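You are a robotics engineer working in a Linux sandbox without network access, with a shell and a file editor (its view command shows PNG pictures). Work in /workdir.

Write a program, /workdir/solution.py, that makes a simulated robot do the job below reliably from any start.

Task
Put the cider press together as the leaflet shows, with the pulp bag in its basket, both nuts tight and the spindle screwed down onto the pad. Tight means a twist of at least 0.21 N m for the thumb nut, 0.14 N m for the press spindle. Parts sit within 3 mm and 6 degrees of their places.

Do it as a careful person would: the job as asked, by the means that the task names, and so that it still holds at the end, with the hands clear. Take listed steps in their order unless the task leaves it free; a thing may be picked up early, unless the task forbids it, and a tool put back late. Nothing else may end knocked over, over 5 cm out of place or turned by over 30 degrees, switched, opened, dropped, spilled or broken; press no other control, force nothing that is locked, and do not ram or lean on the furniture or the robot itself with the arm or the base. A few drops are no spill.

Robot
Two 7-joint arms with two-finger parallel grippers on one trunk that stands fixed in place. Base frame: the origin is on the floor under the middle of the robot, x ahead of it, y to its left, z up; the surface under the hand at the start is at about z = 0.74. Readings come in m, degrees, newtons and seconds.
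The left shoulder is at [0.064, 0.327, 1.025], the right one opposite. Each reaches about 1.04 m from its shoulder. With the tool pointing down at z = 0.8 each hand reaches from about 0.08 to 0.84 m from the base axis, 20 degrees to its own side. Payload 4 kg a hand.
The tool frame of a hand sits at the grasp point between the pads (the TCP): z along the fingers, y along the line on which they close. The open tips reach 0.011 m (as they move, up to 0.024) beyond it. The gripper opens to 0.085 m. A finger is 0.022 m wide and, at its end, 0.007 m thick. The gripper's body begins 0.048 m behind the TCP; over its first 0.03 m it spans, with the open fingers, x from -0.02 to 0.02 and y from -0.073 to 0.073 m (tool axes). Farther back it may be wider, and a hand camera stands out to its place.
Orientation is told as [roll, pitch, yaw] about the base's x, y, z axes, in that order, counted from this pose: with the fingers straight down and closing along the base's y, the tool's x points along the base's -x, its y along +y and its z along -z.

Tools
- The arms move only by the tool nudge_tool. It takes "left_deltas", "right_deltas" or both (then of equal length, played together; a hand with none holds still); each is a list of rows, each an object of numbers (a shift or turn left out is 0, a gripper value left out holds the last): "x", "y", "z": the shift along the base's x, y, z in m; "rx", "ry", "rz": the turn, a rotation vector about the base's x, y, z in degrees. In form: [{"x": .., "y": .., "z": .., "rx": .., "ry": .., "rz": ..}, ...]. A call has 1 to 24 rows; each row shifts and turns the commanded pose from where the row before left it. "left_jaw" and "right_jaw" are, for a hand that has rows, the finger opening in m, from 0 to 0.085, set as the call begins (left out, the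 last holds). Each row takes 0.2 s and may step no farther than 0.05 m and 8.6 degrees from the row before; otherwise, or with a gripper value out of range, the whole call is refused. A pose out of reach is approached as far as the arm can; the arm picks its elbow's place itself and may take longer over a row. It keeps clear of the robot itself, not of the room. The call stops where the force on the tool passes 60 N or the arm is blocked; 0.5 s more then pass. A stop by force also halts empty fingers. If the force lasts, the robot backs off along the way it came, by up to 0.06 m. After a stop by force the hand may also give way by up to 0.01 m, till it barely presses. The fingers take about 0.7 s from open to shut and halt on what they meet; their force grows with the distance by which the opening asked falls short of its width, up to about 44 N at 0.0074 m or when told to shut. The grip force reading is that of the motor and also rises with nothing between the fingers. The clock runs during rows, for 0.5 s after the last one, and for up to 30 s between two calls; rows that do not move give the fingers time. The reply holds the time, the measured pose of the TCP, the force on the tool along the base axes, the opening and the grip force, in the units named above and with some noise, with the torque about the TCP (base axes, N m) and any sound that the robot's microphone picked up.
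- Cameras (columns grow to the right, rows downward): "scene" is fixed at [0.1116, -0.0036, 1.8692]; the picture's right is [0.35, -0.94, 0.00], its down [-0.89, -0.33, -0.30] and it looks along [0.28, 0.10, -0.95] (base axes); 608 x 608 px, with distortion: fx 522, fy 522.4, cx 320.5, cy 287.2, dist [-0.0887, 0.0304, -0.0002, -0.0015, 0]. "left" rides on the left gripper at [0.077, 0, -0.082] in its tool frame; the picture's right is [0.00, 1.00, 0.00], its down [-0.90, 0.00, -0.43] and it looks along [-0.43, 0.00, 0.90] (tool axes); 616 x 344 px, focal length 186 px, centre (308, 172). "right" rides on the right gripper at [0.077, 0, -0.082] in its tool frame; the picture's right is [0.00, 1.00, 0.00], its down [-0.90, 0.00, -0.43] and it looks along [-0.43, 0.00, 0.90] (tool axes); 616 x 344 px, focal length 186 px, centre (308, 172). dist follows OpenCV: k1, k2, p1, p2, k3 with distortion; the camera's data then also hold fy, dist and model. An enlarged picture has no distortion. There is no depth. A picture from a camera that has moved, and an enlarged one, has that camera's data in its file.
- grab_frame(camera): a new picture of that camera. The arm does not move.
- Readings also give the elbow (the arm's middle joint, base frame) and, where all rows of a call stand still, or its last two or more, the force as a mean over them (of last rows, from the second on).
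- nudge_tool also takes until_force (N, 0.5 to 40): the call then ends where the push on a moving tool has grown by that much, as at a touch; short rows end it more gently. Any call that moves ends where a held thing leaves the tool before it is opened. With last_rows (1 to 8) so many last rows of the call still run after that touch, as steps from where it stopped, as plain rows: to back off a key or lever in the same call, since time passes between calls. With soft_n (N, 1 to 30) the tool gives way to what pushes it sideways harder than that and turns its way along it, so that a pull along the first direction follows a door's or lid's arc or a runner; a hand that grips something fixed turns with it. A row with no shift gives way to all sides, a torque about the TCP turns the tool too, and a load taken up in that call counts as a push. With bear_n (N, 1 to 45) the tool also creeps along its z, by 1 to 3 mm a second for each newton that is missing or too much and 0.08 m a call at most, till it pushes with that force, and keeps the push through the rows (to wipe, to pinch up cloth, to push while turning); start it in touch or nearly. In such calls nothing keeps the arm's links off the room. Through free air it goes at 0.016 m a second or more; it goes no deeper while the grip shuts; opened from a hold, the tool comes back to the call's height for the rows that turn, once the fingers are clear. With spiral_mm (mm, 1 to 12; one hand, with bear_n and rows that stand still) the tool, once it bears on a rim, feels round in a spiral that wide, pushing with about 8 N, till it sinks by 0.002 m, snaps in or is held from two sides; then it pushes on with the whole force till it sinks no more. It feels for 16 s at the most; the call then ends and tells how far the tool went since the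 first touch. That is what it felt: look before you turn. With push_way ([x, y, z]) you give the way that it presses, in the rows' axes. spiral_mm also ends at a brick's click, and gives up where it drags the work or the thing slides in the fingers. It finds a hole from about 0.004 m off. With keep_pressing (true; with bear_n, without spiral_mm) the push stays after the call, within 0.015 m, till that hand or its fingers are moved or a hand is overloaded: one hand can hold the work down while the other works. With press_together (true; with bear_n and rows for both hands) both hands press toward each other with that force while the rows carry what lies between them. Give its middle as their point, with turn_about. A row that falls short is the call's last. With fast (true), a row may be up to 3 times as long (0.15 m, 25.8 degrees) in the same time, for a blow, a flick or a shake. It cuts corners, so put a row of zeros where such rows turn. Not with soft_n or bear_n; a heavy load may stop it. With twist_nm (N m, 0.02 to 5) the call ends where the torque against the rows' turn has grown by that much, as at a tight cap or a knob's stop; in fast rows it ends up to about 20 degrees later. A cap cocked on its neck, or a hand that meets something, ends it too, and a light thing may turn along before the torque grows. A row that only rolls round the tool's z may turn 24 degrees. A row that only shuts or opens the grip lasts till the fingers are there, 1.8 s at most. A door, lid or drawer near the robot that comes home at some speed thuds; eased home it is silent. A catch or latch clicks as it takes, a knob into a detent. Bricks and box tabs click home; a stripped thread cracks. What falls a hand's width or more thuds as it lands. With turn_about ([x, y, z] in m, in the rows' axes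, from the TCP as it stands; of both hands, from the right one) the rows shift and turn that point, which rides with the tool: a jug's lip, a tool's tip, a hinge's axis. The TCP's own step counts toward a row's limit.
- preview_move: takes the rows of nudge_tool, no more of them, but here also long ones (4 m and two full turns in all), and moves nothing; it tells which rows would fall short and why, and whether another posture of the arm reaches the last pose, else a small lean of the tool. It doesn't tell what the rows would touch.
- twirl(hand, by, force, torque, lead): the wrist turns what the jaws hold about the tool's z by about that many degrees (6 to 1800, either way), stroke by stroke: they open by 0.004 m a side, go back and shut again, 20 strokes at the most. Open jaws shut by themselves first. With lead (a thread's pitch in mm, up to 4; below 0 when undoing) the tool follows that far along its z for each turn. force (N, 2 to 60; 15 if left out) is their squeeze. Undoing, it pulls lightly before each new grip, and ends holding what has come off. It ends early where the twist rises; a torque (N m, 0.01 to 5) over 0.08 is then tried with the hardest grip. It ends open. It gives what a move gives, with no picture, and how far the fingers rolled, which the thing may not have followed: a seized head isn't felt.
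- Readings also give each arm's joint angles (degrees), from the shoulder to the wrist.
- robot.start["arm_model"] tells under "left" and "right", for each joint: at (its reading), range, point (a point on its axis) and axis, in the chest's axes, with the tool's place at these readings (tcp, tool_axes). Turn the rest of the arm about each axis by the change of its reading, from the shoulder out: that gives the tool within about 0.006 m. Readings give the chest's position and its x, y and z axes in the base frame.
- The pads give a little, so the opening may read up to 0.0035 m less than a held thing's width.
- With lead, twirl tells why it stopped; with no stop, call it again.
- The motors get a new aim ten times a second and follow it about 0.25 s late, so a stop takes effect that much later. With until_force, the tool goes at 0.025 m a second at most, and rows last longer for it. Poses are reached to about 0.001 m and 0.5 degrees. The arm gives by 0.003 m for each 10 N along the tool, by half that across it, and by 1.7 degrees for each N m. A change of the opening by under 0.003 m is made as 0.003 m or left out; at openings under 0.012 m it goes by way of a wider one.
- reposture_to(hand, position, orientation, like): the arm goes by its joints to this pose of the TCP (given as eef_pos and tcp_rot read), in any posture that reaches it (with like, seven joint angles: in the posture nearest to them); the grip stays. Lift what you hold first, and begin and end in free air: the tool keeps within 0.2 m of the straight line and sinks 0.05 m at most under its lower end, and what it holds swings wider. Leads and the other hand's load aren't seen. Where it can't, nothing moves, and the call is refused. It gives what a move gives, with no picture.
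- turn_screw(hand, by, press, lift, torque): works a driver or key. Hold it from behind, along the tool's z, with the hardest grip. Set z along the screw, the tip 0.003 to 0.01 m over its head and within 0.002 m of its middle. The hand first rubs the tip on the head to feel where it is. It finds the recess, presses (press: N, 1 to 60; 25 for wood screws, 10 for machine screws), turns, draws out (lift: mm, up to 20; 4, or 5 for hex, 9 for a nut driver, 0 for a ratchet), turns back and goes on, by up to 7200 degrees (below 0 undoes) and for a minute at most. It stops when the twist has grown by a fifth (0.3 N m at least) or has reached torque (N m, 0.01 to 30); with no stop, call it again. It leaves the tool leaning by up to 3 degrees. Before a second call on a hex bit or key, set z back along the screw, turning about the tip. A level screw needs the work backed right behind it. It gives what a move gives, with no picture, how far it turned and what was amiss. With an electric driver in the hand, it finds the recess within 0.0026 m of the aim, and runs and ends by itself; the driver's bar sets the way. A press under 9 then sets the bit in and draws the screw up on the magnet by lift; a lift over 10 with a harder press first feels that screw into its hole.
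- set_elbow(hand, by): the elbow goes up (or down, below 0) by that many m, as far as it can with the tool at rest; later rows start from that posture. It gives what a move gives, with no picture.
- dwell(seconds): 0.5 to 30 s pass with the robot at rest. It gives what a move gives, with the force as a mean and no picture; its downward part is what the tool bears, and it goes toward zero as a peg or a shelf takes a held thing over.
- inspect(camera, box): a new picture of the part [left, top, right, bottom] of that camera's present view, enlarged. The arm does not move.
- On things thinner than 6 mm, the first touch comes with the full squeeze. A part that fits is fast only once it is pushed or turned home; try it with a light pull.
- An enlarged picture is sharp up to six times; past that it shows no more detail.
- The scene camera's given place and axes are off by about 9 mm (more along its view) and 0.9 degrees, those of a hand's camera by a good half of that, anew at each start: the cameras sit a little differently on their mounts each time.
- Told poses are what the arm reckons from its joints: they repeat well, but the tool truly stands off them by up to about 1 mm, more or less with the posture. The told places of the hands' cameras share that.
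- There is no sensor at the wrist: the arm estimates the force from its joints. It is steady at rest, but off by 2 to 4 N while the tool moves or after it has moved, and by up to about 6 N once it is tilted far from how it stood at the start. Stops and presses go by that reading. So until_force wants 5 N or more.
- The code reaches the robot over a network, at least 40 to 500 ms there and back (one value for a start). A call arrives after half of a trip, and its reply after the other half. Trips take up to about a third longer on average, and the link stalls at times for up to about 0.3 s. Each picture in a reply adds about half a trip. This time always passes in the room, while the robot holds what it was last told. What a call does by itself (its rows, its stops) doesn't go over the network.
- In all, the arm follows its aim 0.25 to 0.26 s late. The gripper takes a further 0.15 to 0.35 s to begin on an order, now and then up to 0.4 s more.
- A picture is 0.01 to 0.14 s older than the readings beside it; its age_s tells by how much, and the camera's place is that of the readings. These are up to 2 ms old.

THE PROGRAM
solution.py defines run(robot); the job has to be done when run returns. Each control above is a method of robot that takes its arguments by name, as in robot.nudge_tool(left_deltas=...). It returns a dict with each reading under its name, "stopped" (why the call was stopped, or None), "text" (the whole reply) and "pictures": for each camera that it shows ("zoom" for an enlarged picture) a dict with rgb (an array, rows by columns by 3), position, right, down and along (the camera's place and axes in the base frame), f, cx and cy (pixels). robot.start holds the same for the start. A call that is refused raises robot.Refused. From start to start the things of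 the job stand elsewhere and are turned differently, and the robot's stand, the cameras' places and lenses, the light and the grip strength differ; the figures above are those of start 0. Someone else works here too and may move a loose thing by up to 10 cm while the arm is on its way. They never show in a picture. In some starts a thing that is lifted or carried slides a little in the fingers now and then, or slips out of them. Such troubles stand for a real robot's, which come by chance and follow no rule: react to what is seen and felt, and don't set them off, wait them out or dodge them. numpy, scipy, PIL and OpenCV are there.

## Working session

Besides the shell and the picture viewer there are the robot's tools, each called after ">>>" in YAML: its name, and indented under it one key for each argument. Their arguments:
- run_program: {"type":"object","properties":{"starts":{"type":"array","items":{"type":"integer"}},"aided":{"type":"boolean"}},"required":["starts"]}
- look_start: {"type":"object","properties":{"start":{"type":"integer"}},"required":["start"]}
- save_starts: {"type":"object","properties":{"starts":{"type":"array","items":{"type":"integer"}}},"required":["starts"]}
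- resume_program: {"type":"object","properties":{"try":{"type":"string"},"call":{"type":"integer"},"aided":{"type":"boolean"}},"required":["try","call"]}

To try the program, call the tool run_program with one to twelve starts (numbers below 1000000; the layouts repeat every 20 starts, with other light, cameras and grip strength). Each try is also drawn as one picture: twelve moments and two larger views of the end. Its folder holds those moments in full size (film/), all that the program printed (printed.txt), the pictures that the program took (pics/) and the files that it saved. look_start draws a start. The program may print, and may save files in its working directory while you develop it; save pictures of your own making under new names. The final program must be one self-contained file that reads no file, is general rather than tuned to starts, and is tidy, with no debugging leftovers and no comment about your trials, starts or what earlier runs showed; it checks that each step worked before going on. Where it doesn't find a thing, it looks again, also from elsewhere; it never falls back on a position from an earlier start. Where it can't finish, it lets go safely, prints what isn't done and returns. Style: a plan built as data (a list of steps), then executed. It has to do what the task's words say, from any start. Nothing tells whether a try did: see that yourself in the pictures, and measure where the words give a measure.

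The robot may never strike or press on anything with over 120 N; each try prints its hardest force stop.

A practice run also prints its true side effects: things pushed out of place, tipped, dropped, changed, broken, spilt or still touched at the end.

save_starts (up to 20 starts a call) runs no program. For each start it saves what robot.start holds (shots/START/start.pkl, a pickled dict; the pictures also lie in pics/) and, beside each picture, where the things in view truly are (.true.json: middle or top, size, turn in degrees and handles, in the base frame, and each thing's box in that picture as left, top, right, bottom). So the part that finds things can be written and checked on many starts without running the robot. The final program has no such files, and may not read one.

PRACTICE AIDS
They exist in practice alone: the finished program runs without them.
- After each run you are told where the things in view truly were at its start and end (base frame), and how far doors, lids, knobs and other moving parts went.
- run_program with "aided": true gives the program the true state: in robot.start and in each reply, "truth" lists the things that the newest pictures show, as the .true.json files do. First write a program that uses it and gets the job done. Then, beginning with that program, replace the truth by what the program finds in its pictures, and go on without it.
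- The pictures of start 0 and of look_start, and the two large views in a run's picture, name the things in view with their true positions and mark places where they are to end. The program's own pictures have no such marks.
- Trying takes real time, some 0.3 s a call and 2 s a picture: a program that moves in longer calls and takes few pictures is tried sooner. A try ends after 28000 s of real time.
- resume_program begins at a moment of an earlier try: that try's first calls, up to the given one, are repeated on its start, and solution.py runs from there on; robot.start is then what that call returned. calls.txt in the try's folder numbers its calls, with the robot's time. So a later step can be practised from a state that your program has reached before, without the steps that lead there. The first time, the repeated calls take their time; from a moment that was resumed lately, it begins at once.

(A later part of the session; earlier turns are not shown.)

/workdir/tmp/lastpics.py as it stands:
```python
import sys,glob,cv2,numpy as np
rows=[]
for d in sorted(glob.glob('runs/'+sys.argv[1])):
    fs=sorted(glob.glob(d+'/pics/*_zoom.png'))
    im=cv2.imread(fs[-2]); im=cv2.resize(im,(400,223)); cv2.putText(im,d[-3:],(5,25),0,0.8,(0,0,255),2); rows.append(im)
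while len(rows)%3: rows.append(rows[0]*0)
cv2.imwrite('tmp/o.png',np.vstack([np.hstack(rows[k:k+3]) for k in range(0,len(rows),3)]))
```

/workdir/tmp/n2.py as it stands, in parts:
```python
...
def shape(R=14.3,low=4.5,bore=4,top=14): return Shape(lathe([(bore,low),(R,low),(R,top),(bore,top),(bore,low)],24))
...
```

>>> resume_program:
  try: "062_start182"
  call: 824
  aided: true

```text
start 182: the program ran to its end; ended at 2054 s after 91 calls; force stops 0; side effects: none; picture: runs/063_start182/film.png
truly, at the start (base frame, m): press base middle [0.468, -0.018, 0.831], turned -10.0 degrees; pocket ring middle [0.371, 0.243, 0.752], turned -95.0 degrees; stave middle [0.579, 0.439, 0.792], turned -110.0 degrees; stave middle [0.556, 0.377, 0.792], turned -110.0 degrees; stave middle [0.534, 0.315, 0.792], turned -110.0 degrees; stave middle [0.512, 0.253, 0.792], turned -110.0 degrees; stave middle [0.621, 0.424, 0.792], turned -110.0 degrees; stave middle [0.599, 0.362, 0.792], turned -110.0 degrees; stave middle [0.577, 0.3, 0.792], turned -110.0 degrees; stave middle [0.554, 0.238, 0.792], turned -110.0 degrees; top hoop middle [0.412, -0.245, 0.75], turned -93.0 degrees; pulp bag middle [0.396, 0.433, 0.784], turned -26.0 degrees; pressing plate middle [0.363, -0.474, 0.755], turned -65.0 degrees; pressure pad middle [0.678, -0.006, 0.748], turned -82.0 degrees; cross beam middle [0.554, -0.414, 0.748], turned 101.0 degrees; thumb nut middle [0.773, -0.32, 0.747], turned 170.0 degrees
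truly, at the end (base frame, m): press base middle [0.468, -0.018, 0.831], turned -10.0 degrees; pocket ring middle [0.471, -0.007, 0.788], turned -145.0 degrees; stave middle [0.516, -0.036, 0.826], turned 58.0 degrees; stave middle [0.419, -0.019, 0.826], turned 103.0 degrees; stave middle [0.459, 0.046, 0.826], turned 13.0 degrees; stave middle [0.5, 0.039, 0.826], turned -32.0 degrees; stave middle [0.483, -0.059, 0.826], turned -167.0 degrees; stave middle [0.443, -0.052, 0.826], turned -32.0 degrees; stave middle [0.425, 0.022, 0.826], turned -122.0 degrees; stave middle [0.524, 0.005, 0.826], turned -77.0 degrees; top hoop middle [0.472, -0.006, 0.864], turned -55.0 degrees; pulp bag middle [0.471, -0.006, 0.826], turned -81.0 degrees; pressing plate middle [0.47, -0.006, 0.863], turned 0.0 degrees; pressure pad middle [0.47, -0.007, 0.88], turned -62.0 degrees; cross beam middle [0.47, -0.006, 0.904], turned -9.0 degrees; thumb nut middle [0.587, -0.026, 0.919], turned -132.0 degrees
grip widths 27.8 28.5 28.9 28.9 28.1 27.4 27.8 28.5 28.9
thumb nut felt -0.2 mm over seat ([0.587, -0.026, 0.919], 'tilt', 0, 'off', 1.5) turned further by 1.0
grip widths 27.8 28.5 28.9 28.9 28.5 27.4 27.8 28.5 28.9
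thumb nut felt -0.4 mm over seat None turned further by None
spindle twist per degree [0.17, 0.08, 0.25, 0.25]
spindle felt 0.1 mm over seat None turned further by None
```

```bash
cd /workdir && cp tmp/final_062.py solution.py && md5sum solution.py
```

```text
f171126b8ce8a2c2d09493a3b1a50b3a  solution.py
```

>>> run_program:
  starts: [194,195,196,197,198,199,200,201,202,203,204,205]

```text
start 194: the program ran to its end; ended at 1570 s after 701 calls; force stops 0; side effects: none; picture: runs/064_start194/film.png
truly, at the start (base frame, m): press base middle [0.409, -0.054, 0.831], turned -91.0 degrees; pocket ring middle [0.302, 0.234, 0.752], turned -84.0 degrees; stave middle [0.473, 0.376, 0.792], turned -88.0 degrees; stave middle [0.476, 0.31, 0.792], turned -88.0 degrees; stave middle [0.478, 0.244, 0.792], turned -88.0 degrees; stave middle [0.481, 0.178, 0.792], turned -88.0 degrees; stave middle [0.518, 0.378, 0.792], turned -88.0 degrees; stave middle [0.521, 0.312, 0.792], turned -88.0 degrees; stave middle [0.523, 0.246, 0.792], turned -88.0 degrees; stave middle [0.526, 0.18, 0.792], turned -88.0 degrees; top hoop middle [0.265, -0.286, 0.75], turned 6.0 degrees; pulp bag middle [0.274, 0.402, 0.784], turned 30.0 degrees; pressing plate middle [0.369, -0.462, 0.755], turned -68.0 degrees; pressure pad middle [0.414, -0.273, 0.748], turned 16.0 degrees; cross beam middle [0.557, -0.342, 0.748], turned -84.0 degrees; thumb nut middle [0.263, -0.119, 0.747], turned 78.0 degrees
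truly, at the end (base frame, m): press base middle [0.409, -0.054, 0.831], turned -91.0 degrees; pocket ring middle [0.421, -0.055, 0.788], turned -135.0 degrees; stave middle [0.4, -0.104, 0.826], turned -23.0 degrees; stave middle [0.371, -0.035, 0.826], turned -113.0 degrees; stave middle [0.442, -0.006, 0.826], turned -23.0 degrees; stave middle [0.471, -0.077, 0.826], turned -112.0 degrees; stave middle [0.441, -0.105, 0.826], turned -158.0 degrees; stave middle [0.371, -0.076, 0.826], turned -68.0 degrees; stave middle [0.401, -0.005, 0.826], turned -158.0 degrees; stave middle [0.47, -0.035, 0.826], turned -68.0 degrees; top hoop middle [0.421, -0.054, 0.864], turned 46.0 degrees; pulp bag middle [0.421, -0.056, 0.826], turned -46.0 degrees; pressing plate middle [0.421, -0.055, 0.863], turned -9.0 degrees; pressure pad middle [0.421, -0.055, 0.88], turned 45.0 degrees; cross beam middle [0.421, -0.054, 0.904], turned -91.0 degrees; thumb nut middle [0.423, 0.063, 0.919], turned -179.0 degrees
set the top hoop on the staves: the top hoop does not sit right
The press is put together.

start 195: the program ran to its end; ended at 1658 s after 724 calls; force stops 0; side effects: none; picture: runs/064_start195/film.png
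truly, at the start (base frame, m): press base middle [0.445, 0.099, 0.831], turned -90.0 degrees; pocket ring middle [0.304, 0.34, 0.752], turned -90.0 degrees; stave middle [0.455, 0.547, 0.792], turned -92.0 degrees; stave middle [0.453, 0.481, 0.792], turned -92.0 degrees; stave middle [0.451, 0.415, 0.792], turned -92.0 degrees; stave middle [0.449, 0.349, 0.792], turned -92.0 degrees; stave middle [0.5, 0.546, 0.792], turned -92.0 degrees; stave middle [0.498, 0.48, 0.792], turned -92.0 degrees; stave middle [0.496, 0.414, 0.792], turned -92.0 degrees; stave middle [0.494, 0.348, 0.792], turned -92.0 degrees; top hoop middle [0.293, -0.15, 0.75], turned -92.0 degrees; pulp bag middle [0.343, 0.565, 0.784], turned -148.0 degrees; pressing plate middle [0.258, -0.311, 0.755], turned 165.0 degrees; pressure pad middle [0.438, -0.152, 0.748], turned 77.0 degrees; cross beam middle [0.53, -0.238, 0.748], turned -97.0 degrees; thumb nut middle [0.459, -0.344, 0.747], turned 80.0 degrees
truly, at the end (base frame, m): press base middle [0.445, 0.099, 0.831], turned -90.0 degrees; pocket ring middle [0.457, 0.098, 0.788], turned -135.0 degrees; stave middle [0.436, 0.048, 0.826], turned 157.0 degrees; stave middle [0.407, 0.119, 0.826], turned -113.0 degrees; stave middle [0.437, 0.148, 0.826], turned 23.0 degrees; stave middle [0.507, 0.119, 0.826], turned -68.0 degrees; stave middle [0.478, 0.049, 0.826], turned -158.0 degrees; stave middle [0.407, 0.078, 0.826], turned -68.0 degrees; stave middle [0.477, 0.148, 0.826], turned -23.0 degrees; stave middle [0.506, 0.077, 0.826], turned -112.0 degrees; top hoop middle [0.458, 0.098, 0.864], turned -90.0 degrees; pulp bag middle [0.456, 0.1, 0.826], turned 137.0 degrees; pressing plate middle [0.457, 0.1, 0.863], turned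 -164.0 degrees; pressure pad middle [0.456, 0.099, 0.88], turned 103.0 degrees; cross beam middle [0.456, 0.1, 0.904], turned -90.0 degrees; thumb nut middle [0.456, -0.019, 0.919], turned -85.0 degrees
start the second thumb nut on its thread: the thumb nut slipped out of the fingers
start the spindle on its thread: the spindle slipped out of the fingers
The press is put together.

start 196: the program ran to its end; ended at 1626 s after 726 calls; force stops 0; side effects: none; picture: runs/064_start196/film.png
truly, at the start (base frame, m): press base middle [0.43, -0.002, 0.831], turned -92.0 degrees; pocket ring middle [0.308, 0.221, 0.752], turned -90.0 degrees; stave middle [0.463, 0.429, 0.792], turned -100.0 degrees; stave middle [0.452, 0.364, 0.792], turned -100.0 degrees; stave middle [0.44, 0.299, 0.792], turned -100.0 degrees; stave middle [0.429, 0.234, 0.792], turned -100.0 degrees; stave middle [0.508, 0.421, 0.792], turned -100.0 degrees; stave middle [0.496, 0.356, 0.792], turned -100.0 degrees; stave middle [0.484, 0.291, 0.792], turned -100.0 degrees; stave middle [0.473, 0.226, 0.792], turned -100.0 degrees; top hoop middle [0.281, -0.24, 0.75], turned -99.0 degrees; pulp bag middle [0.306, 0.417, 0.784], turned 88.0 degrees; pressing plate middle [0.337, -0.489, 0.755], turned -95.0 degrees; pressure pad middle [0.266, 0.072, 0.748], turned 165.0 degrees; cross beam middle [0.454, -0.356, 0.748], turned -85.0 degrees; thumb nut middle [0.277, -0.39, 0.747], turned -146.0 degrees
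truly, at the end (base frame, m): press base middle [0.43, -0.002, 0.831], turned -92.0 degrees; pocket ring middle [0.442, -0.002, 0.788], turned -92.0 degrees; stave middle [0.491, -0.024, 0.826], turned -114.0 degrees; stave middle [0.392, -0.021, 0.826], turned -70.0 degrees; stave middle [0.392, 0.02, 0.826], turned -115.0 degrees; stave middle [0.464, 0.047, 0.826], turned -24.0 degrees; stave middle [0.46, -0.052, 0.826], turned 21.0 degrees; stave middle [0.419, -0.051, 0.826], turned -25.0 degrees; stave middle [0.423, 0.048, 0.826], turned 21.0 degrees; stave middle [0.492, 0.017, 0.826], turned 110.0 degrees; top hoop middle [0.442, -0.002, 0.864], turned -92.0 degrees; pulp bag middle [0.441, -0.002, 0.826], turned 26.0 degrees; pressing plate middle [0.441, -0.002, 0.863], turned -38.0 degrees; pressure pad middle [0.441, -0.001, 0.88], turned 179.0 degrees; cross beam middle [0.441, -0.002, 0.904], turned -92.0 degrees; thumb nut middle [0.438, -0.12, 0.919], turned -10.0 degrees
The press is put together.

start 197: the program ran to its end; ended at 1930 s after 816 calls; force stops 0; side effects: none; picture: runs/064_start197/film.png
truly, at the start (base frame, m): press base middle [0.552, -0.007, 0.831], turned -96.0 degrees; pocket ring middle [0.415, 0.287, 0.752], turned -71.0 degrees; stave middle [0.547, 0.404, 0.792], turned -88.0 degrees; stave middle [0.55, 0.338, 0.792], turned -88.0 degrees; stave middle [0.552, 0.272, 0.792], turned -88.0 degrees; stave middle [0.554, 0.206, 0.792], turned -88.0 degrees; stave middle [0.592, 0.406, 0.792], turned -88.0 degrees; stave middle [0.595, 0.34, 0.792], turned -88.0 degrees; stave middle [0.597, 0.274, 0.792], turned -88.0 degrees; stave middle [0.599, 0.208, 0.792], turned -88.0 degrees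; top hoop middle [0.413, -0.253, 0.75], turned -1.0 degrees; pulp bag middle [0.355, 0.447, 0.784], turned 102.0 degrees; pressing plate middle [0.387, -0.421, 0.755], turned 146.0 degrees; pressure pad middle [0.54, -0.488, 0.748], turned -5.0 degrees; cross beam middle [0.619, -0.322, 0.748], turned -88.0 degrees; thumb nut middle [0.764, -0.34, 0.747], turned -152.0 degrees
truly, at the end (base frame, m): press base middle [0.552, -0.007, 0.831], turned -96.0 degrees; pocket ring middle [0.564, -0.009, 0.788], turned -49.0 degrees; stave middle [0.616, 0.008, 0.826], turned -72.0 degrees; stave middle [0.54, -0.057, 0.826], turned -26.0 degrees; stave middle [0.515, 0.015, 0.826], turned -117.0 degrees; stave middle [0.548, 0.042, 0.826], turned -161.0 degrees; stave middle [0.612, -0.033, 0.826], turned -117.0 degrees; stave middle [0.582, -0.06, 0.826], turned 18.0 degrees; stave middle [0.513, -0.025, 0.826], turned -72.0 degrees; stave middle [0.588, 0.039, 0.826], turned 154.0 degrees; top hoop middle [0.564, -0.008, 0.864], turned 41.0 degrees; pulp bag middle [0.564, -0.009, 0.826], turned 36.0 degrees; pressing plate middle [0.564, -0.008, 0.863], turned -173.0 degrees; pressure pad middle [0.564, -0.008, 0.88], turned 49.0 degrees; cross beam middle [0.564, -0.008, 0.904], turned -96.0 degrees; thumb nut middle [0.552, -0.126, 0.919], turned -176.0 degrees
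stand stave 2 in its pocket: the stave does not sit right
start the second thumb nut on its thread: the thumb nut slipped out of the fingers
The press is put together.

start 198: the program ran to its end; ended at 1412 s after 641 calls; force stops 0; side effects: none; picture: runs/064_start198/film.png
truly, at the start (base frame, m): press base middle [0.414, 0.1, 0.831], turned -90.0 degrees; pocket ring middle [0.28, 0.376, 0.752], turned 12.0 degrees; stave middle [0.42, 0.543, 0.792], turned -95.0 degrees; stave middle [0.415, 0.477, 0.792], turned -95.0 degrees; stave middle [0.41, 0.412, 0.792], turned -95.0 degrees; stave middle [0.404, 0.346, 0.792], turned -95.0 degrees; stave middle [0.465, 0.54, 0.792], turned -95.0 degrees; stave middle [0.46, 0.474, 0.792], turned -95.0 degrees; stave middle [0.455, 0.408, 0.792], turned -95.0 degrees; stave middle [0.449, 0.342, 0.792], turned -95.0 degrees; top hoop middle [0.324, -0.149, 0.75], turned -101.0 degrees; pulp bag middle [0.291, 0.536, 0.784], turned -123.0 degrees; pressing plate middle [0.335, -0.354, 0.755], turned 177.0 degrees; pressure pad middle [0.468, -0.159, 0.748], turned 18.0 degrees; cross beam middle [0.554, -0.124, 0.748], turned -89.0 degrees; thumb nut middle [0.574, 0.076, 0.747], turned 102.0 degrees
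truly, at the end (base frame, m): press base middle [0.413, 0.1, 0.831], turned -90.0 degrees; pocket ring middle [0.425, 0.1, 0.788], turned 0.0 degrees; stave middle [0.475, 0.081, 0.826], turned -112.0 degrees; stave middle [0.375, 0.079, 0.826], turned 113.0 degrees; stave middle [0.404, 0.15, 0.826], turned 24.0 degrees; stave middle [0.446, 0.151, 0.826], turned -22.0 degrees; stave middle [0.446, 0.051, 0.826], turned 23.0 degrees; stave middle [0.405, 0.05, 0.826], turned 158.0 degrees; stave middle [0.375, 0.12, 0.826], turned -112.0 degrees; stave middle [0.475, 0.121, 0.826], turned -67.0 degrees; top hoop middle [0.425, 0.101, 0.864], turned -89.0 degrees; pulp bag middle [0.425, 0.1, 0.826], turned 162.0 degrees; pressing plate middle [0.425, 0.1, 0.863], turned -123.0 degrees; pressure pad middle [0.424, 0.1, 0.88], turned 48.0 degrees; cross beam middle [0.424, 0.1, 0.904], turned -90.0 degrees; thumb nut middle [0.425, 0.218, 0.919], turned -99.0 degrees
The press is put together.

start 199: the program ran to its end; ended at 1599 s after 631 calls; force stops 0; side effects: none; picture: runs/064_start199/film.png
truly, at the start (base frame, m): press base middle [0.41, -0.033, 0.831], turned -7.0 degrees; pocket ring middle [0.349, 0.28, 0.752], turned -87.0 degrees; stave middle [0.474, 0.441, 0.792], turned -88.0 degrees; stave middle [0.476, 0.375, 0.792], turned -88.0 degrees; stave middle [0.478, 0.309, 0.792], turned -88.0 degrees; stave middle [0.48, 0.243, 0.792], turned -88.0 degrees; stave middle [0.519, 0.443, 0.792], turned -88.0 degrees; stave middle [0.521, 0.377, 0.792], turned -88.0 degrees; stave middle [0.523, 0.311, 0.792], turned -88.0 degrees; stave middle [0.525, 0.245, 0.792], turned -88.0 degrees; top hoop middle [0.327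, -0.317, 0.75], turned 73.0 degrees; pulp bag middle [0.335, 0.433, 0.784], turned -126.0 degrees; pressing plate middle [0.39, -0.528, 0.755], turned -152.0 degrees; pressure pad middle [0.463, -0.268, 0.748], turned -114.0 degrees; cross beam middle [0.613, -0.214, 0.748], turned -94.0 degrees; thumb nut middle [0.581, 0.129, 0.747], turned 174.0 degrees
truly, at the end (base frame, m): press base middle [0.41, -0.033, 0.831], turned -7.0 degrees; pocket ring middle [0.411, -0.022, 0.788], turned -142.0 degrees; stave middle [0.384, -0.068, 0.826], turned -30.0 degrees; stave middle [0.364, 0.005, 0.826], turned -120.0 degrees; stave middle [0.439, 0.025, 0.826], turned -30.0 degrees; stave middle [0.458, -0.049, 0.826], turned -119.0 degrees; stave middle [0.425, -0.074, 0.826], turned 15.0 degrees; stave middle [0.359, -0.036, 0.826], turned -75.0 degrees; stave middle [0.396, 0.03, 0.826], turned 15.0 degrees; stave middle [0.463, -0.008, 0.826], turned -75.0 degrees; top hoop middle [0.411, -0.022, 0.864], turned 128.0 degrees; pulp bag middle [0.412, -0.022, 0.826], turned 167.0 degrees; pressing plate middle [0.412, -0.022, 0.863], turned -84.0 degrees; pressure pad middle [0.412, -0.023, 0.88], turned -76.0 degrees; cross beam middle [0.411, -0.022, 0.904], turned 173.0 degrees; thumb nut middle [0.528, -0.036, 0.919], turned -79.0 degrees
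The press is put together.

start 200: the program ran to its end; ended at 1391 s after 645 calls; force stops 0; side effects: none; picture: runs/064_start200/film.png
truly, at the start (base frame, m): press base middle [0.414, 0.1, 0.831], turned -90.0 degrees; pocket ring middle [0.286, 0.373, 0.752], turned -76.0 degrees; stave middle [0.481, 0.507, 0.792], turned -104.0 degrees; stave middle [0.465, 0.443, 0.792], turned -104.0 degrees; stave middle [0.449, 0.379, 0.792], turned -104.0 degrees; stave middle [0.433, 0.315, 0.792], turned -104.0 degrees; stave middle [0.525, 0.496, 0.792], turned -104.0 degrees; stave middle [0.509, 0.432, 0.792], turned -104.0 degrees; stave middle [0.492, 0.368, 0.792], turned -104.0 degrees; stave middle [0.476, 0.304, 0.792], turned -104.0 degrees; top hoop middle [0.364, -0.138, 0.75], turned -96.0 degrees; pulp bag middle [0.274, 0.518, 0.784], turned 0.0 degrees; pressing plate middle [0.43, -0.383, 0.755], turned 52.0 degrees; pressure pad middle [0.256, 0.187, 0.748], turned -144.0 degrees; cross beam middle [0.571, -0.203, 0.748], turned -84.0 degrees; thumb nut middle [0.574, 0.137, 0.747], turned -144.0 degrees
truly, at the end (base frame, m): press base middle [0.413, 0.1, 0.831], turned -90.0 degrees; pocket ring middle [0.425, 0.1, 0.788], turned -90.0 degrees; stave middle [0.475, 0.079, 0.826], turned 68.0 degrees; stave middle [0.376, 0.078, 0.826], turned 113.0 degrees; stave middle [0.404, 0.15, 0.826], turned 23.0 degrees; stave middle [0.445, 0.15, 0.826], turned 158.0 degrees; stave middle [0.446, 0.05, 0.826], turned -157.0 degrees; stave middle [0.405, 0.05, 0.826], turned 158.0 degrees; stave middle [0.374, 0.12, 0.826], turned -112.0 degrees; stave middle [0.474, 0.121, 0.826], turned 113.0 degrees; top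 hoop middle [0.425, 0.1, 0.864], turned -90.0 degrees; pulp bag middle [0.425, 0.101, 0.826], turned -75.0 degrees; pressing plate middle [0.424, 0.1, 0.863], turned 112.0 degrees; pressure pad middle [0.424, 0.101, 0.88], turned -144.0 degrees; cross beam middle [0.425, 0.1, 0.904], turned -90.0 degrees; thumb nut middle [0.425, -0.018, 0.919], turned 43.0 degrees
The press is put together.

start 201: the program ran to its end; ended at 1521 s after 643 calls; force stops 0; side effects: none; picture: runs/064_start201/film.png
truly, at the start (base frame, m): press base middle [0.401, 0.096, 0.831], turned -90.0 degrees; pocket ring middle [0.238, 0.376, 0.752], turned 77.0 degrees; stave middle [0.42, 0.524, 0.792], turned -96.0 degrees; stave middle [0.413, 0.459, 0.792], turned -96.0 degrees; stave middle [0.406, 0.393, 0.792], turned -96.0 degrees; stave middle [0.398, 0.328, 0.792], turned -96.0 degrees; stave middle [0.465, 0.519, 0.792], turned -96.0 degrees; stave middle [0.458, 0.454, 0.792], turned -96.0 degrees; stave middle [0.45, 0.388, 0.792], turned -96.0 degrees; stave middle [0.443, 0.323, 0.792], turned -96.0 degrees; top hoop middle [0.326, -0.152, 0.75], turned -107.0 degrees; pulp bag middle [0.277, 0.621, 0.784], turned 48.0 degrees; pressing plate middle [0.299, -0.322, 0.755], turned -28.0 degrees; pressure pad middle [0.582, 0.214, 0.748], turned 46.0 degrees; cross beam middle [0.509, -0.253, 0.748], turned -97.0 degrees; thumb nut middle [0.542, 0.093, 0.747], turned 148.0 degrees
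truly, at the end (base frame, m): press base middle [0.401, 0.096, 0.831], turned -90.0 degrees; pocket ring middle [0.413, 0.096, 0.788], turned 1.0 degrees; stave middle [0.435, 0.046, 0.826], turned -156.0 degrees; stave middle [0.362, 0.115, 0.826], turned 68.0 degrees; stave middle [0.391, 0.145, 0.826], turned 24.0 degrees; stave middle [0.462, 0.118, 0.826], turned 114.0 degrees; stave middle [0.393, 0.045, 0.826], turned 159.0 degrees; stave middle [0.364, 0.074, 0.826], turned -66.0 degrees; stave middle [0.432, 0.147, 0.826], turned -21.0 degrees; stave middle [0.463, 0.076, 0.826], turned 69.0 degrees; top hoop middle [0.412, 0.096, 0.864], turned -89.0 degrees; pulp bag middle [0.411, 0.097, 0.826], turned -42.0 degrees; pressing plate middle [0.412, 0.096, 0.863], turned 17.0 degrees; pressure pad middle [0.412, 0.097, 0.88], turned 16.0 degrees; cross beam middle [0.412, 0.096, 0.904], turned -90.0 degrees; thumb nut middle [0.411, 0.214, 0.919], turned -113.0 degrees
The press is put together.

start 202: the program ran to its end; ended at 1700 s after 715 calls; force stops 0; side effects: none; picture: runs/064_start202/film.png
truly, at the start (base frame, m): press base middle [0.468, -0.018, 0.831], turned -10.0 degrees; pocket ring middle [0.372, 0.243, 0.752], turned -95.0 degrees; stave middle [0.579, 0.439, 0.792], turned -110.0 degrees; stave middle [0.557, 0.377, 0.792], turned -110.0 degrees; stave middle [0.534, 0.315, 0.792], turned -110.0 degrees; stave middle [0.512, 0.253, 0.792], turned -110.0 degrees; stave middle [0.621, 0.424, 0.792], turned -110.0 degrees; stave middle [0.599, 0.362, 0.792], turned -110.0 degrees; stave middle [0.577, 0.3, 0.792], turned -110.0 degrees; stave middle [0.554, 0.237, 0.792], turned -110.0 degrees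; top hoop middle [0.412, -0.245, 0.75], turned -93.0 degrees; pulp bag middle [0.396, 0.433, 0.784], turned -26.0 degrees; pressing plate middle [0.363, -0.474, 0.755], turned -65.0 degrees; pressure pad middle [0.678, -0.006, 0.748], turned -82.0 degrees; cross beam middle [0.554, -0.415, 0.748], turned 101.0 degrees; thumb nut middle [0.773, -0.321, 0.747], turned 170.0 degrees
truly, at the end (base frame, m): press base middle [0.468, -0.018, 0.831], turned -9.0 degrees; pocket ring middle [0.47, -0.008, 0.788], turned -145.0 degrees; stave middle [0.516, -0.037, 0.826], turned 58.0 degrees; stave middle [0.418, -0.019, 0.826], turned 103.0 degrees; stave middle [0.458, 0.044, 0.826], turned 13.0 degrees; stave middle [0.499, 0.038, 0.826], turned -32.0 degrees; stave middle [0.482, -0.061, 0.826], turned -167.0 degrees; stave middle [0.441, -0.054, 0.826], turned -32.0 degrees; stave middle [0.424, 0.021, 0.826], turned -122.0 degrees; stave middle [0.522, 0.004, 0.826], turned -78.0 degrees; top hoop middle [0.47, -0.009, 0.864], turned -55.0 degrees; pulp bag middle [0.47, -0.007, 0.826], turned -80.0 degrees; pressing plate middle [0.47, -0.007, 0.863], turned -3.0 degrees; pressure pad middle [0.471, -0.008, 0.88], turned -62.0 degrees; cross beam middle [0.471, -0.007, 0.904], turned -9.0 degrees; thumb nut middle [0.586, -0.026, 0.919], turned -138.0 degrees
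start the spindle on its thread: the spindle slipped out of the fingers
The press is put together.

start 203: the program ran to its end; ended at 1594 s after 649 calls; force stops 0; side effects: none; picture: runs/064_start203/film.png
truly, at the start (base frame, m): press base middle [0.389, 0.108, 0.831], turned -171.0 degrees; pocket ring middle [0.295, 0.325, 0.752], turned -100.0 degrees; stave middle [0.474, 0.563, 0.792], turned -98.0 degrees; stave middle [0.465, 0.498, 0.792], turned -98.0 degrees; stave middle [0.456, 0.432, 0.792], turned -98.0 degrees; stave middle [0.447, 0.367, 0.792], turned -98.0 degrees; stave middle [0.519, 0.557, 0.792], turned -98.0 degrees; stave middle [0.51, 0.491, 0.792], turned -98.0 degrees; stave middle [0.501, 0.426, 0.792], turned -98.0 degrees; stave middle [0.492, 0.361, 0.792], turned -98.0 degrees; top hoop middle [0.338, -0.135, 0.75], turned -169.0 degrees; pulp bag middle [0.334, 0.502, 0.784], turned 76.0 degrees; pressing plate middle [0.404, -0.36, 0.755], turned 90.0 degrees; pressure pad middle [0.491, -0.1, 0.748], turned -90.0 degrees; cross beam middle [0.57, -0.188, 0.748], turned 82.0 degrees; thumb nut middle [0.624, 0.015, 0.747], turned 57.0 degrees
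truly, at the end (base frame, m): press base middle [0.389, 0.108, 0.831], turned -171.0 degrees; pocket ring middle [0.391, 0.097, 0.788], turned -126.0 degrees; stave middle [0.42, 0.051, 0.826], turned -148.0 degrees; stave middle [0.346, 0.068, 0.826], turned 122.0 degrees; stave middle [0.363, 0.143, 0.826], turned 32.0 degrees; stave middle [0.404, 0.149, 0.826], turned -13.0 degrees; stave middle [0.444, 0.084, 0.826], turned -103.0 degrees; stave middle [0.379, 0.044, 0.826], turned 167.0 degrees; stave middle [0.339, 0.109, 0.826], turned -103.0 degrees; stave middle [0.437, 0.125, 0.826], turned -58.0 degrees; top hoop middle [0.392, 0.096, 0.864], turned -171.0 degrees; pulp bag middle [0.391, 0.098, 0.826], turned 9.0 degrees; pressing plate middle [0.391, 0.097, 0.863], turned 159.0 degrees; pressure pad middle [0.391, 0.096, 0.88], turned -67.0 degrees; cross beam middle [0.391, 0.097, 0.904], turned 9.0 degrees; thumb nut middle [0.508, 0.115, 0.919], turned -163.0 degrees
The press is put together.

start 204: the program ran to its end; ended at 1642 s after 681 calls; force stops 0; side effects: none; picture: runs/064_start204/film.png
truly, at the start (base frame, m): press base middle [0.397, -0.035, 0.831], turned 179.0 degrees; pocket ring middle [0.341, 0.22, 0.752], turned -82.0 degrees; stave middle [0.475, 0.375, 0.792], turned -91.0 degrees; stave middle [0.474, 0.309, 0.792], turned -91.0 degrees; stave middle [0.474, 0.243, 0.792], turned -91.0 degrees; stave middle [0.473, 0.177, 0.792], turned -91.0 degrees; stave middle [0.52, 0.375, 0.792], turned -91.0 degrees; stave middle [0.519, 0.309, 0.792], turned -91.0 degrees; stave middle [0.519, 0.243, 0.792], turned -91.0 degrees; stave middle [0.518, 0.177, 0.792], turned -91.0 degrees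; top hoop middle [0.388, -0.29, 0.75], turned 79.0 degrees; pulp bag middle [0.333, 0.401, 0.784], turned -51.0 degrees; pressing plate middle [0.338, -0.518, 0.755], turned -56.0 degrees; pressure pad middle [0.639, -0.162, 0.748], turned 69.0 degrees; cross beam middle [0.529, -0.312, 0.748], turned -81.0 degrees; thumb nut middle [0.62, -0.306, 0.747], turned -24.0 degrees
truly, at the end (base frame, m): press base middle [0.397, -0.035, 0.831], turned 179.0 degrees; pocket ring middle [0.397, -0.046, 0.788], turned -91.0 degrees; stave middle [0.417, -0.097, 0.826], turned -158.0 degrees; stave middle [0.347, -0.067, 0.826], turned -68.0 degrees; stave middle [0.376, 0.003, 0.826], turned -158.0 degrees; stave middle [0.447, -0.027, 0.826], turned -68.0 degrees; stave middle [0.446, -0.068, 0.826], turned -113.0 degrees; stave middle [0.376, -0.096, 0.826], turned -23.0 degrees; stave middle [0.347, -0.026, 0.826], turned -113.0 degrees; stave middle [0.418, 0.003, 0.826], turned -23.0 degrees; top hoop middle [0.397, -0.047, 0.864], turned 135.0 degrees; pulp bag middle [0.397, -0.047, 0.826], turned -113.0 degrees; pressing plate middle [0.397, -0.047, 0.863], turned 18.0 degrees; pressure pad middle [0.396, -0.047, 0.88], turned 83.0 degrees; cross beam middle [0.397, -0.046, 0.904], turned 179.0 degrees; thumb nut middle [0.514, -0.049, 0.919], turned 89.0 degrees
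The press is put together.

start 205: the program ran to its end; ended at 1588 s after 676 calls; force stops 0; side effects: none; picture: runs/064_start205/film.png
truly, at the start (base frame, m): press base middle [0.427, 0.002, 0.831], turned 177.0 degrees; pocket ring middle [0.299, 0.27, 0.752], turned 80.0 degrees; stave middle [0.433, 0.439, 0.792], turned -94.0 degrees; stave middle [0.429, 0.373, 0.792], turned -94.0 degrees; stave middle [0.424, 0.307, 0.792], turned -94.0 degrees; stave middle [0.42, 0.241, 0.792], turned -94.0 degrees; stave middle [0.478, 0.436, 0.792], turned -94.0 degrees; stave middle [0.474, 0.37, 0.792], turned -94.0 degrees; stave middle [0.469, 0.304, 0.792], turned -94.0 degrees; stave middle [0.465, 0.238, 0.792], turned -94.0 degrees; top hoop middle [0.327, -0.251, 0.75], turned -85.0 degrees; pulp bag middle [0.317, 0.451, 0.784], turned -118.0 degrees; pressing plate middle [0.388, -0.429, 0.755], turned -29.0 degrees; pressure pad middle [0.506, -0.228, 0.748], turned -180.0 degrees; cross beam middle [0.591, -0.306, 0.748], turned -176.0 degrees; thumb nut middle [0.632, -0.391, 0.747], turned -143.0 degrees
truly, at the end (base frame, m): press base middle [0.428, 0.003, 0.831], turned 178.0 degrees; pocket ring middle [0.427, -0.01, 0.788], turned 42.0 degrees; stave middle [0.476, -0.033, 0.826], turned -115.0 degrees; stave middle [0.377, -0.028, 0.826], turned -70.0 degrees; stave middle [0.409, 0.041, 0.826], turned 20.0 degrees; stave middle [0.451, 0.039, 0.826], turned -25.0 degrees; stave middle [0.445, -0.06, 0.826], turned 20.0 degrees; stave middle [0.405, -0.058, 0.826], turned -25.0 degrees; stave middle [0.379, 0.013, 0.826], turned -115.0 degrees; stave middle [0.478, 0.009, 0.826], turned -70.0 degrees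; top hoop middle [0.428, -0.009, 0.864], turned -48.0 degrees; pulp bag middle [0.428, -0.008, 0.826], turned -176.0 degrees; pressing plate middle [0.427, -0.009, 0.863], turned 28.0 degrees; pressure pad middle [0.427, -0.009, 0.88], turned -152.0 degrees; cross beam middle [0.427, -0.009, 0.904], turned 178.0 degrees; thumb nut middle [0.545, -0.014, 0.919], turned -13.0 degrees
The press is put together.
```

```bash
cd /workdir; ./py tmp/lastpics.py '064_*' && cp tmp/o.png tmp/o_last.png && cat > tmp/ends2.py <<'EOF'
import sys,glob,cv2,numpy as np
ims=[]
for d in sorted(glob.glob('runs/'+sys.argv[1])):
    im=cv2.imread(sorted(glob.glob(d+'/film/*.png'))[-1]); h,w=im.shape[:2]
    a=cv2.resize(im[h//8:7*h//8,w//8:7*w//8],(330,330),interpolation=cv2.INTER_AREA); cv2.putText(a,d[-3:],(5,25),0,0.8,(0,0,255),2); ims.append(a)
cv2.imwrite('tmp/o.png',np.vstack([np.hstack(ims[k:k+4]) for k in range(0,len(ims),4)]))
EOF
./py tmp/ends2.py '064_*'; md5sum solution.py tmp/final_062.py runs/064_start205/solution.py; cat runs/06[24]_*/printed.txt | sort | uniq -c
```

```text
f171126b8ce8a2c2d09493a3b1a50b3a  solution.py
f171126b8ce8a2c2d09493a3b1a50b3a  tmp/final_062.py
f171126b8ce8a2c2d09493a3b1a50b3a  runs/064_start205/solution.py
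     24 The press is put together.
      2 lay the cross beam over the studs: the cross beam slipped out of the fingers
      2 set the pocket ring round the boss: the pocket ring slipped out of the fingers
      1 set the top hoop on the staves: the top hoop does not sit right
      1 stand stave 2 in its pocket: the stave does not sit right
      1 stand stave 7 in its pocket: the stave does not sit right
      2 start the second thumb nut on its thread: the thumb nut slipped out of the fingers
      1 start the spindle on its thread: the spindle is not where it should be
      2 start the spindle on its thread: the spindle slipped out of the fingers
```

View /workdir/tmp/o.png

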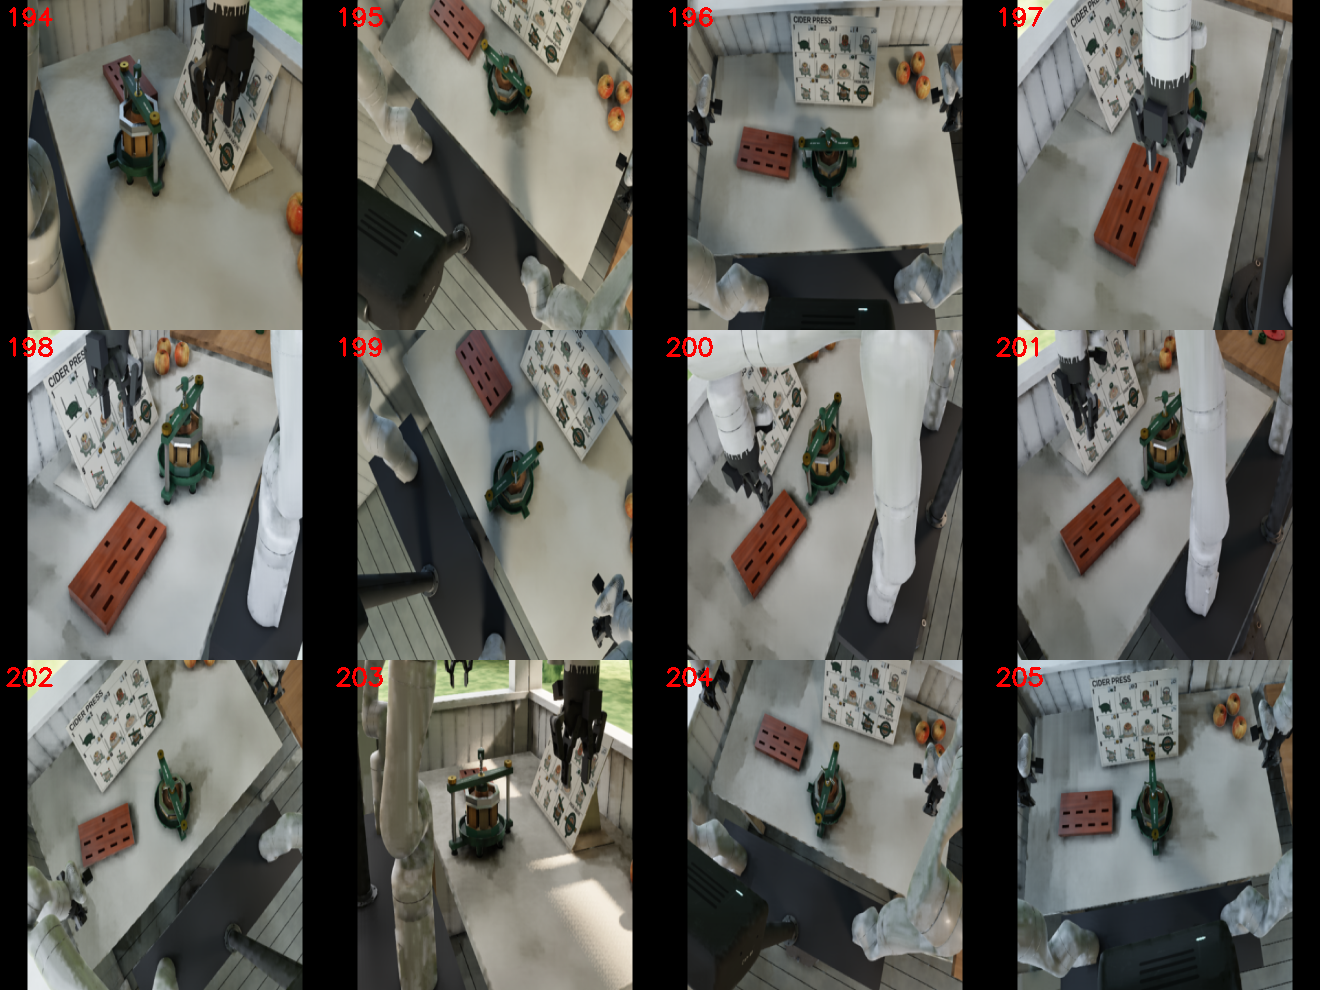

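View /workdir/tmp/o_last.png

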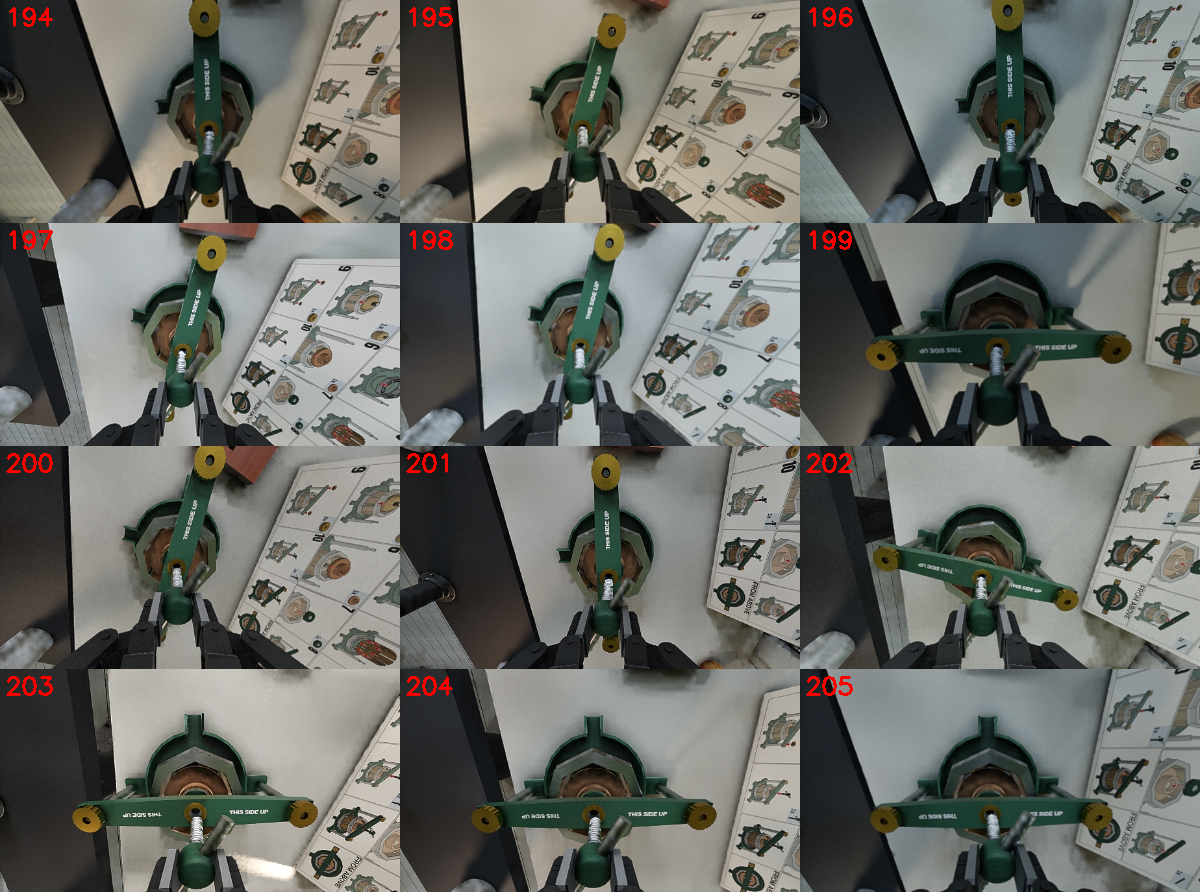

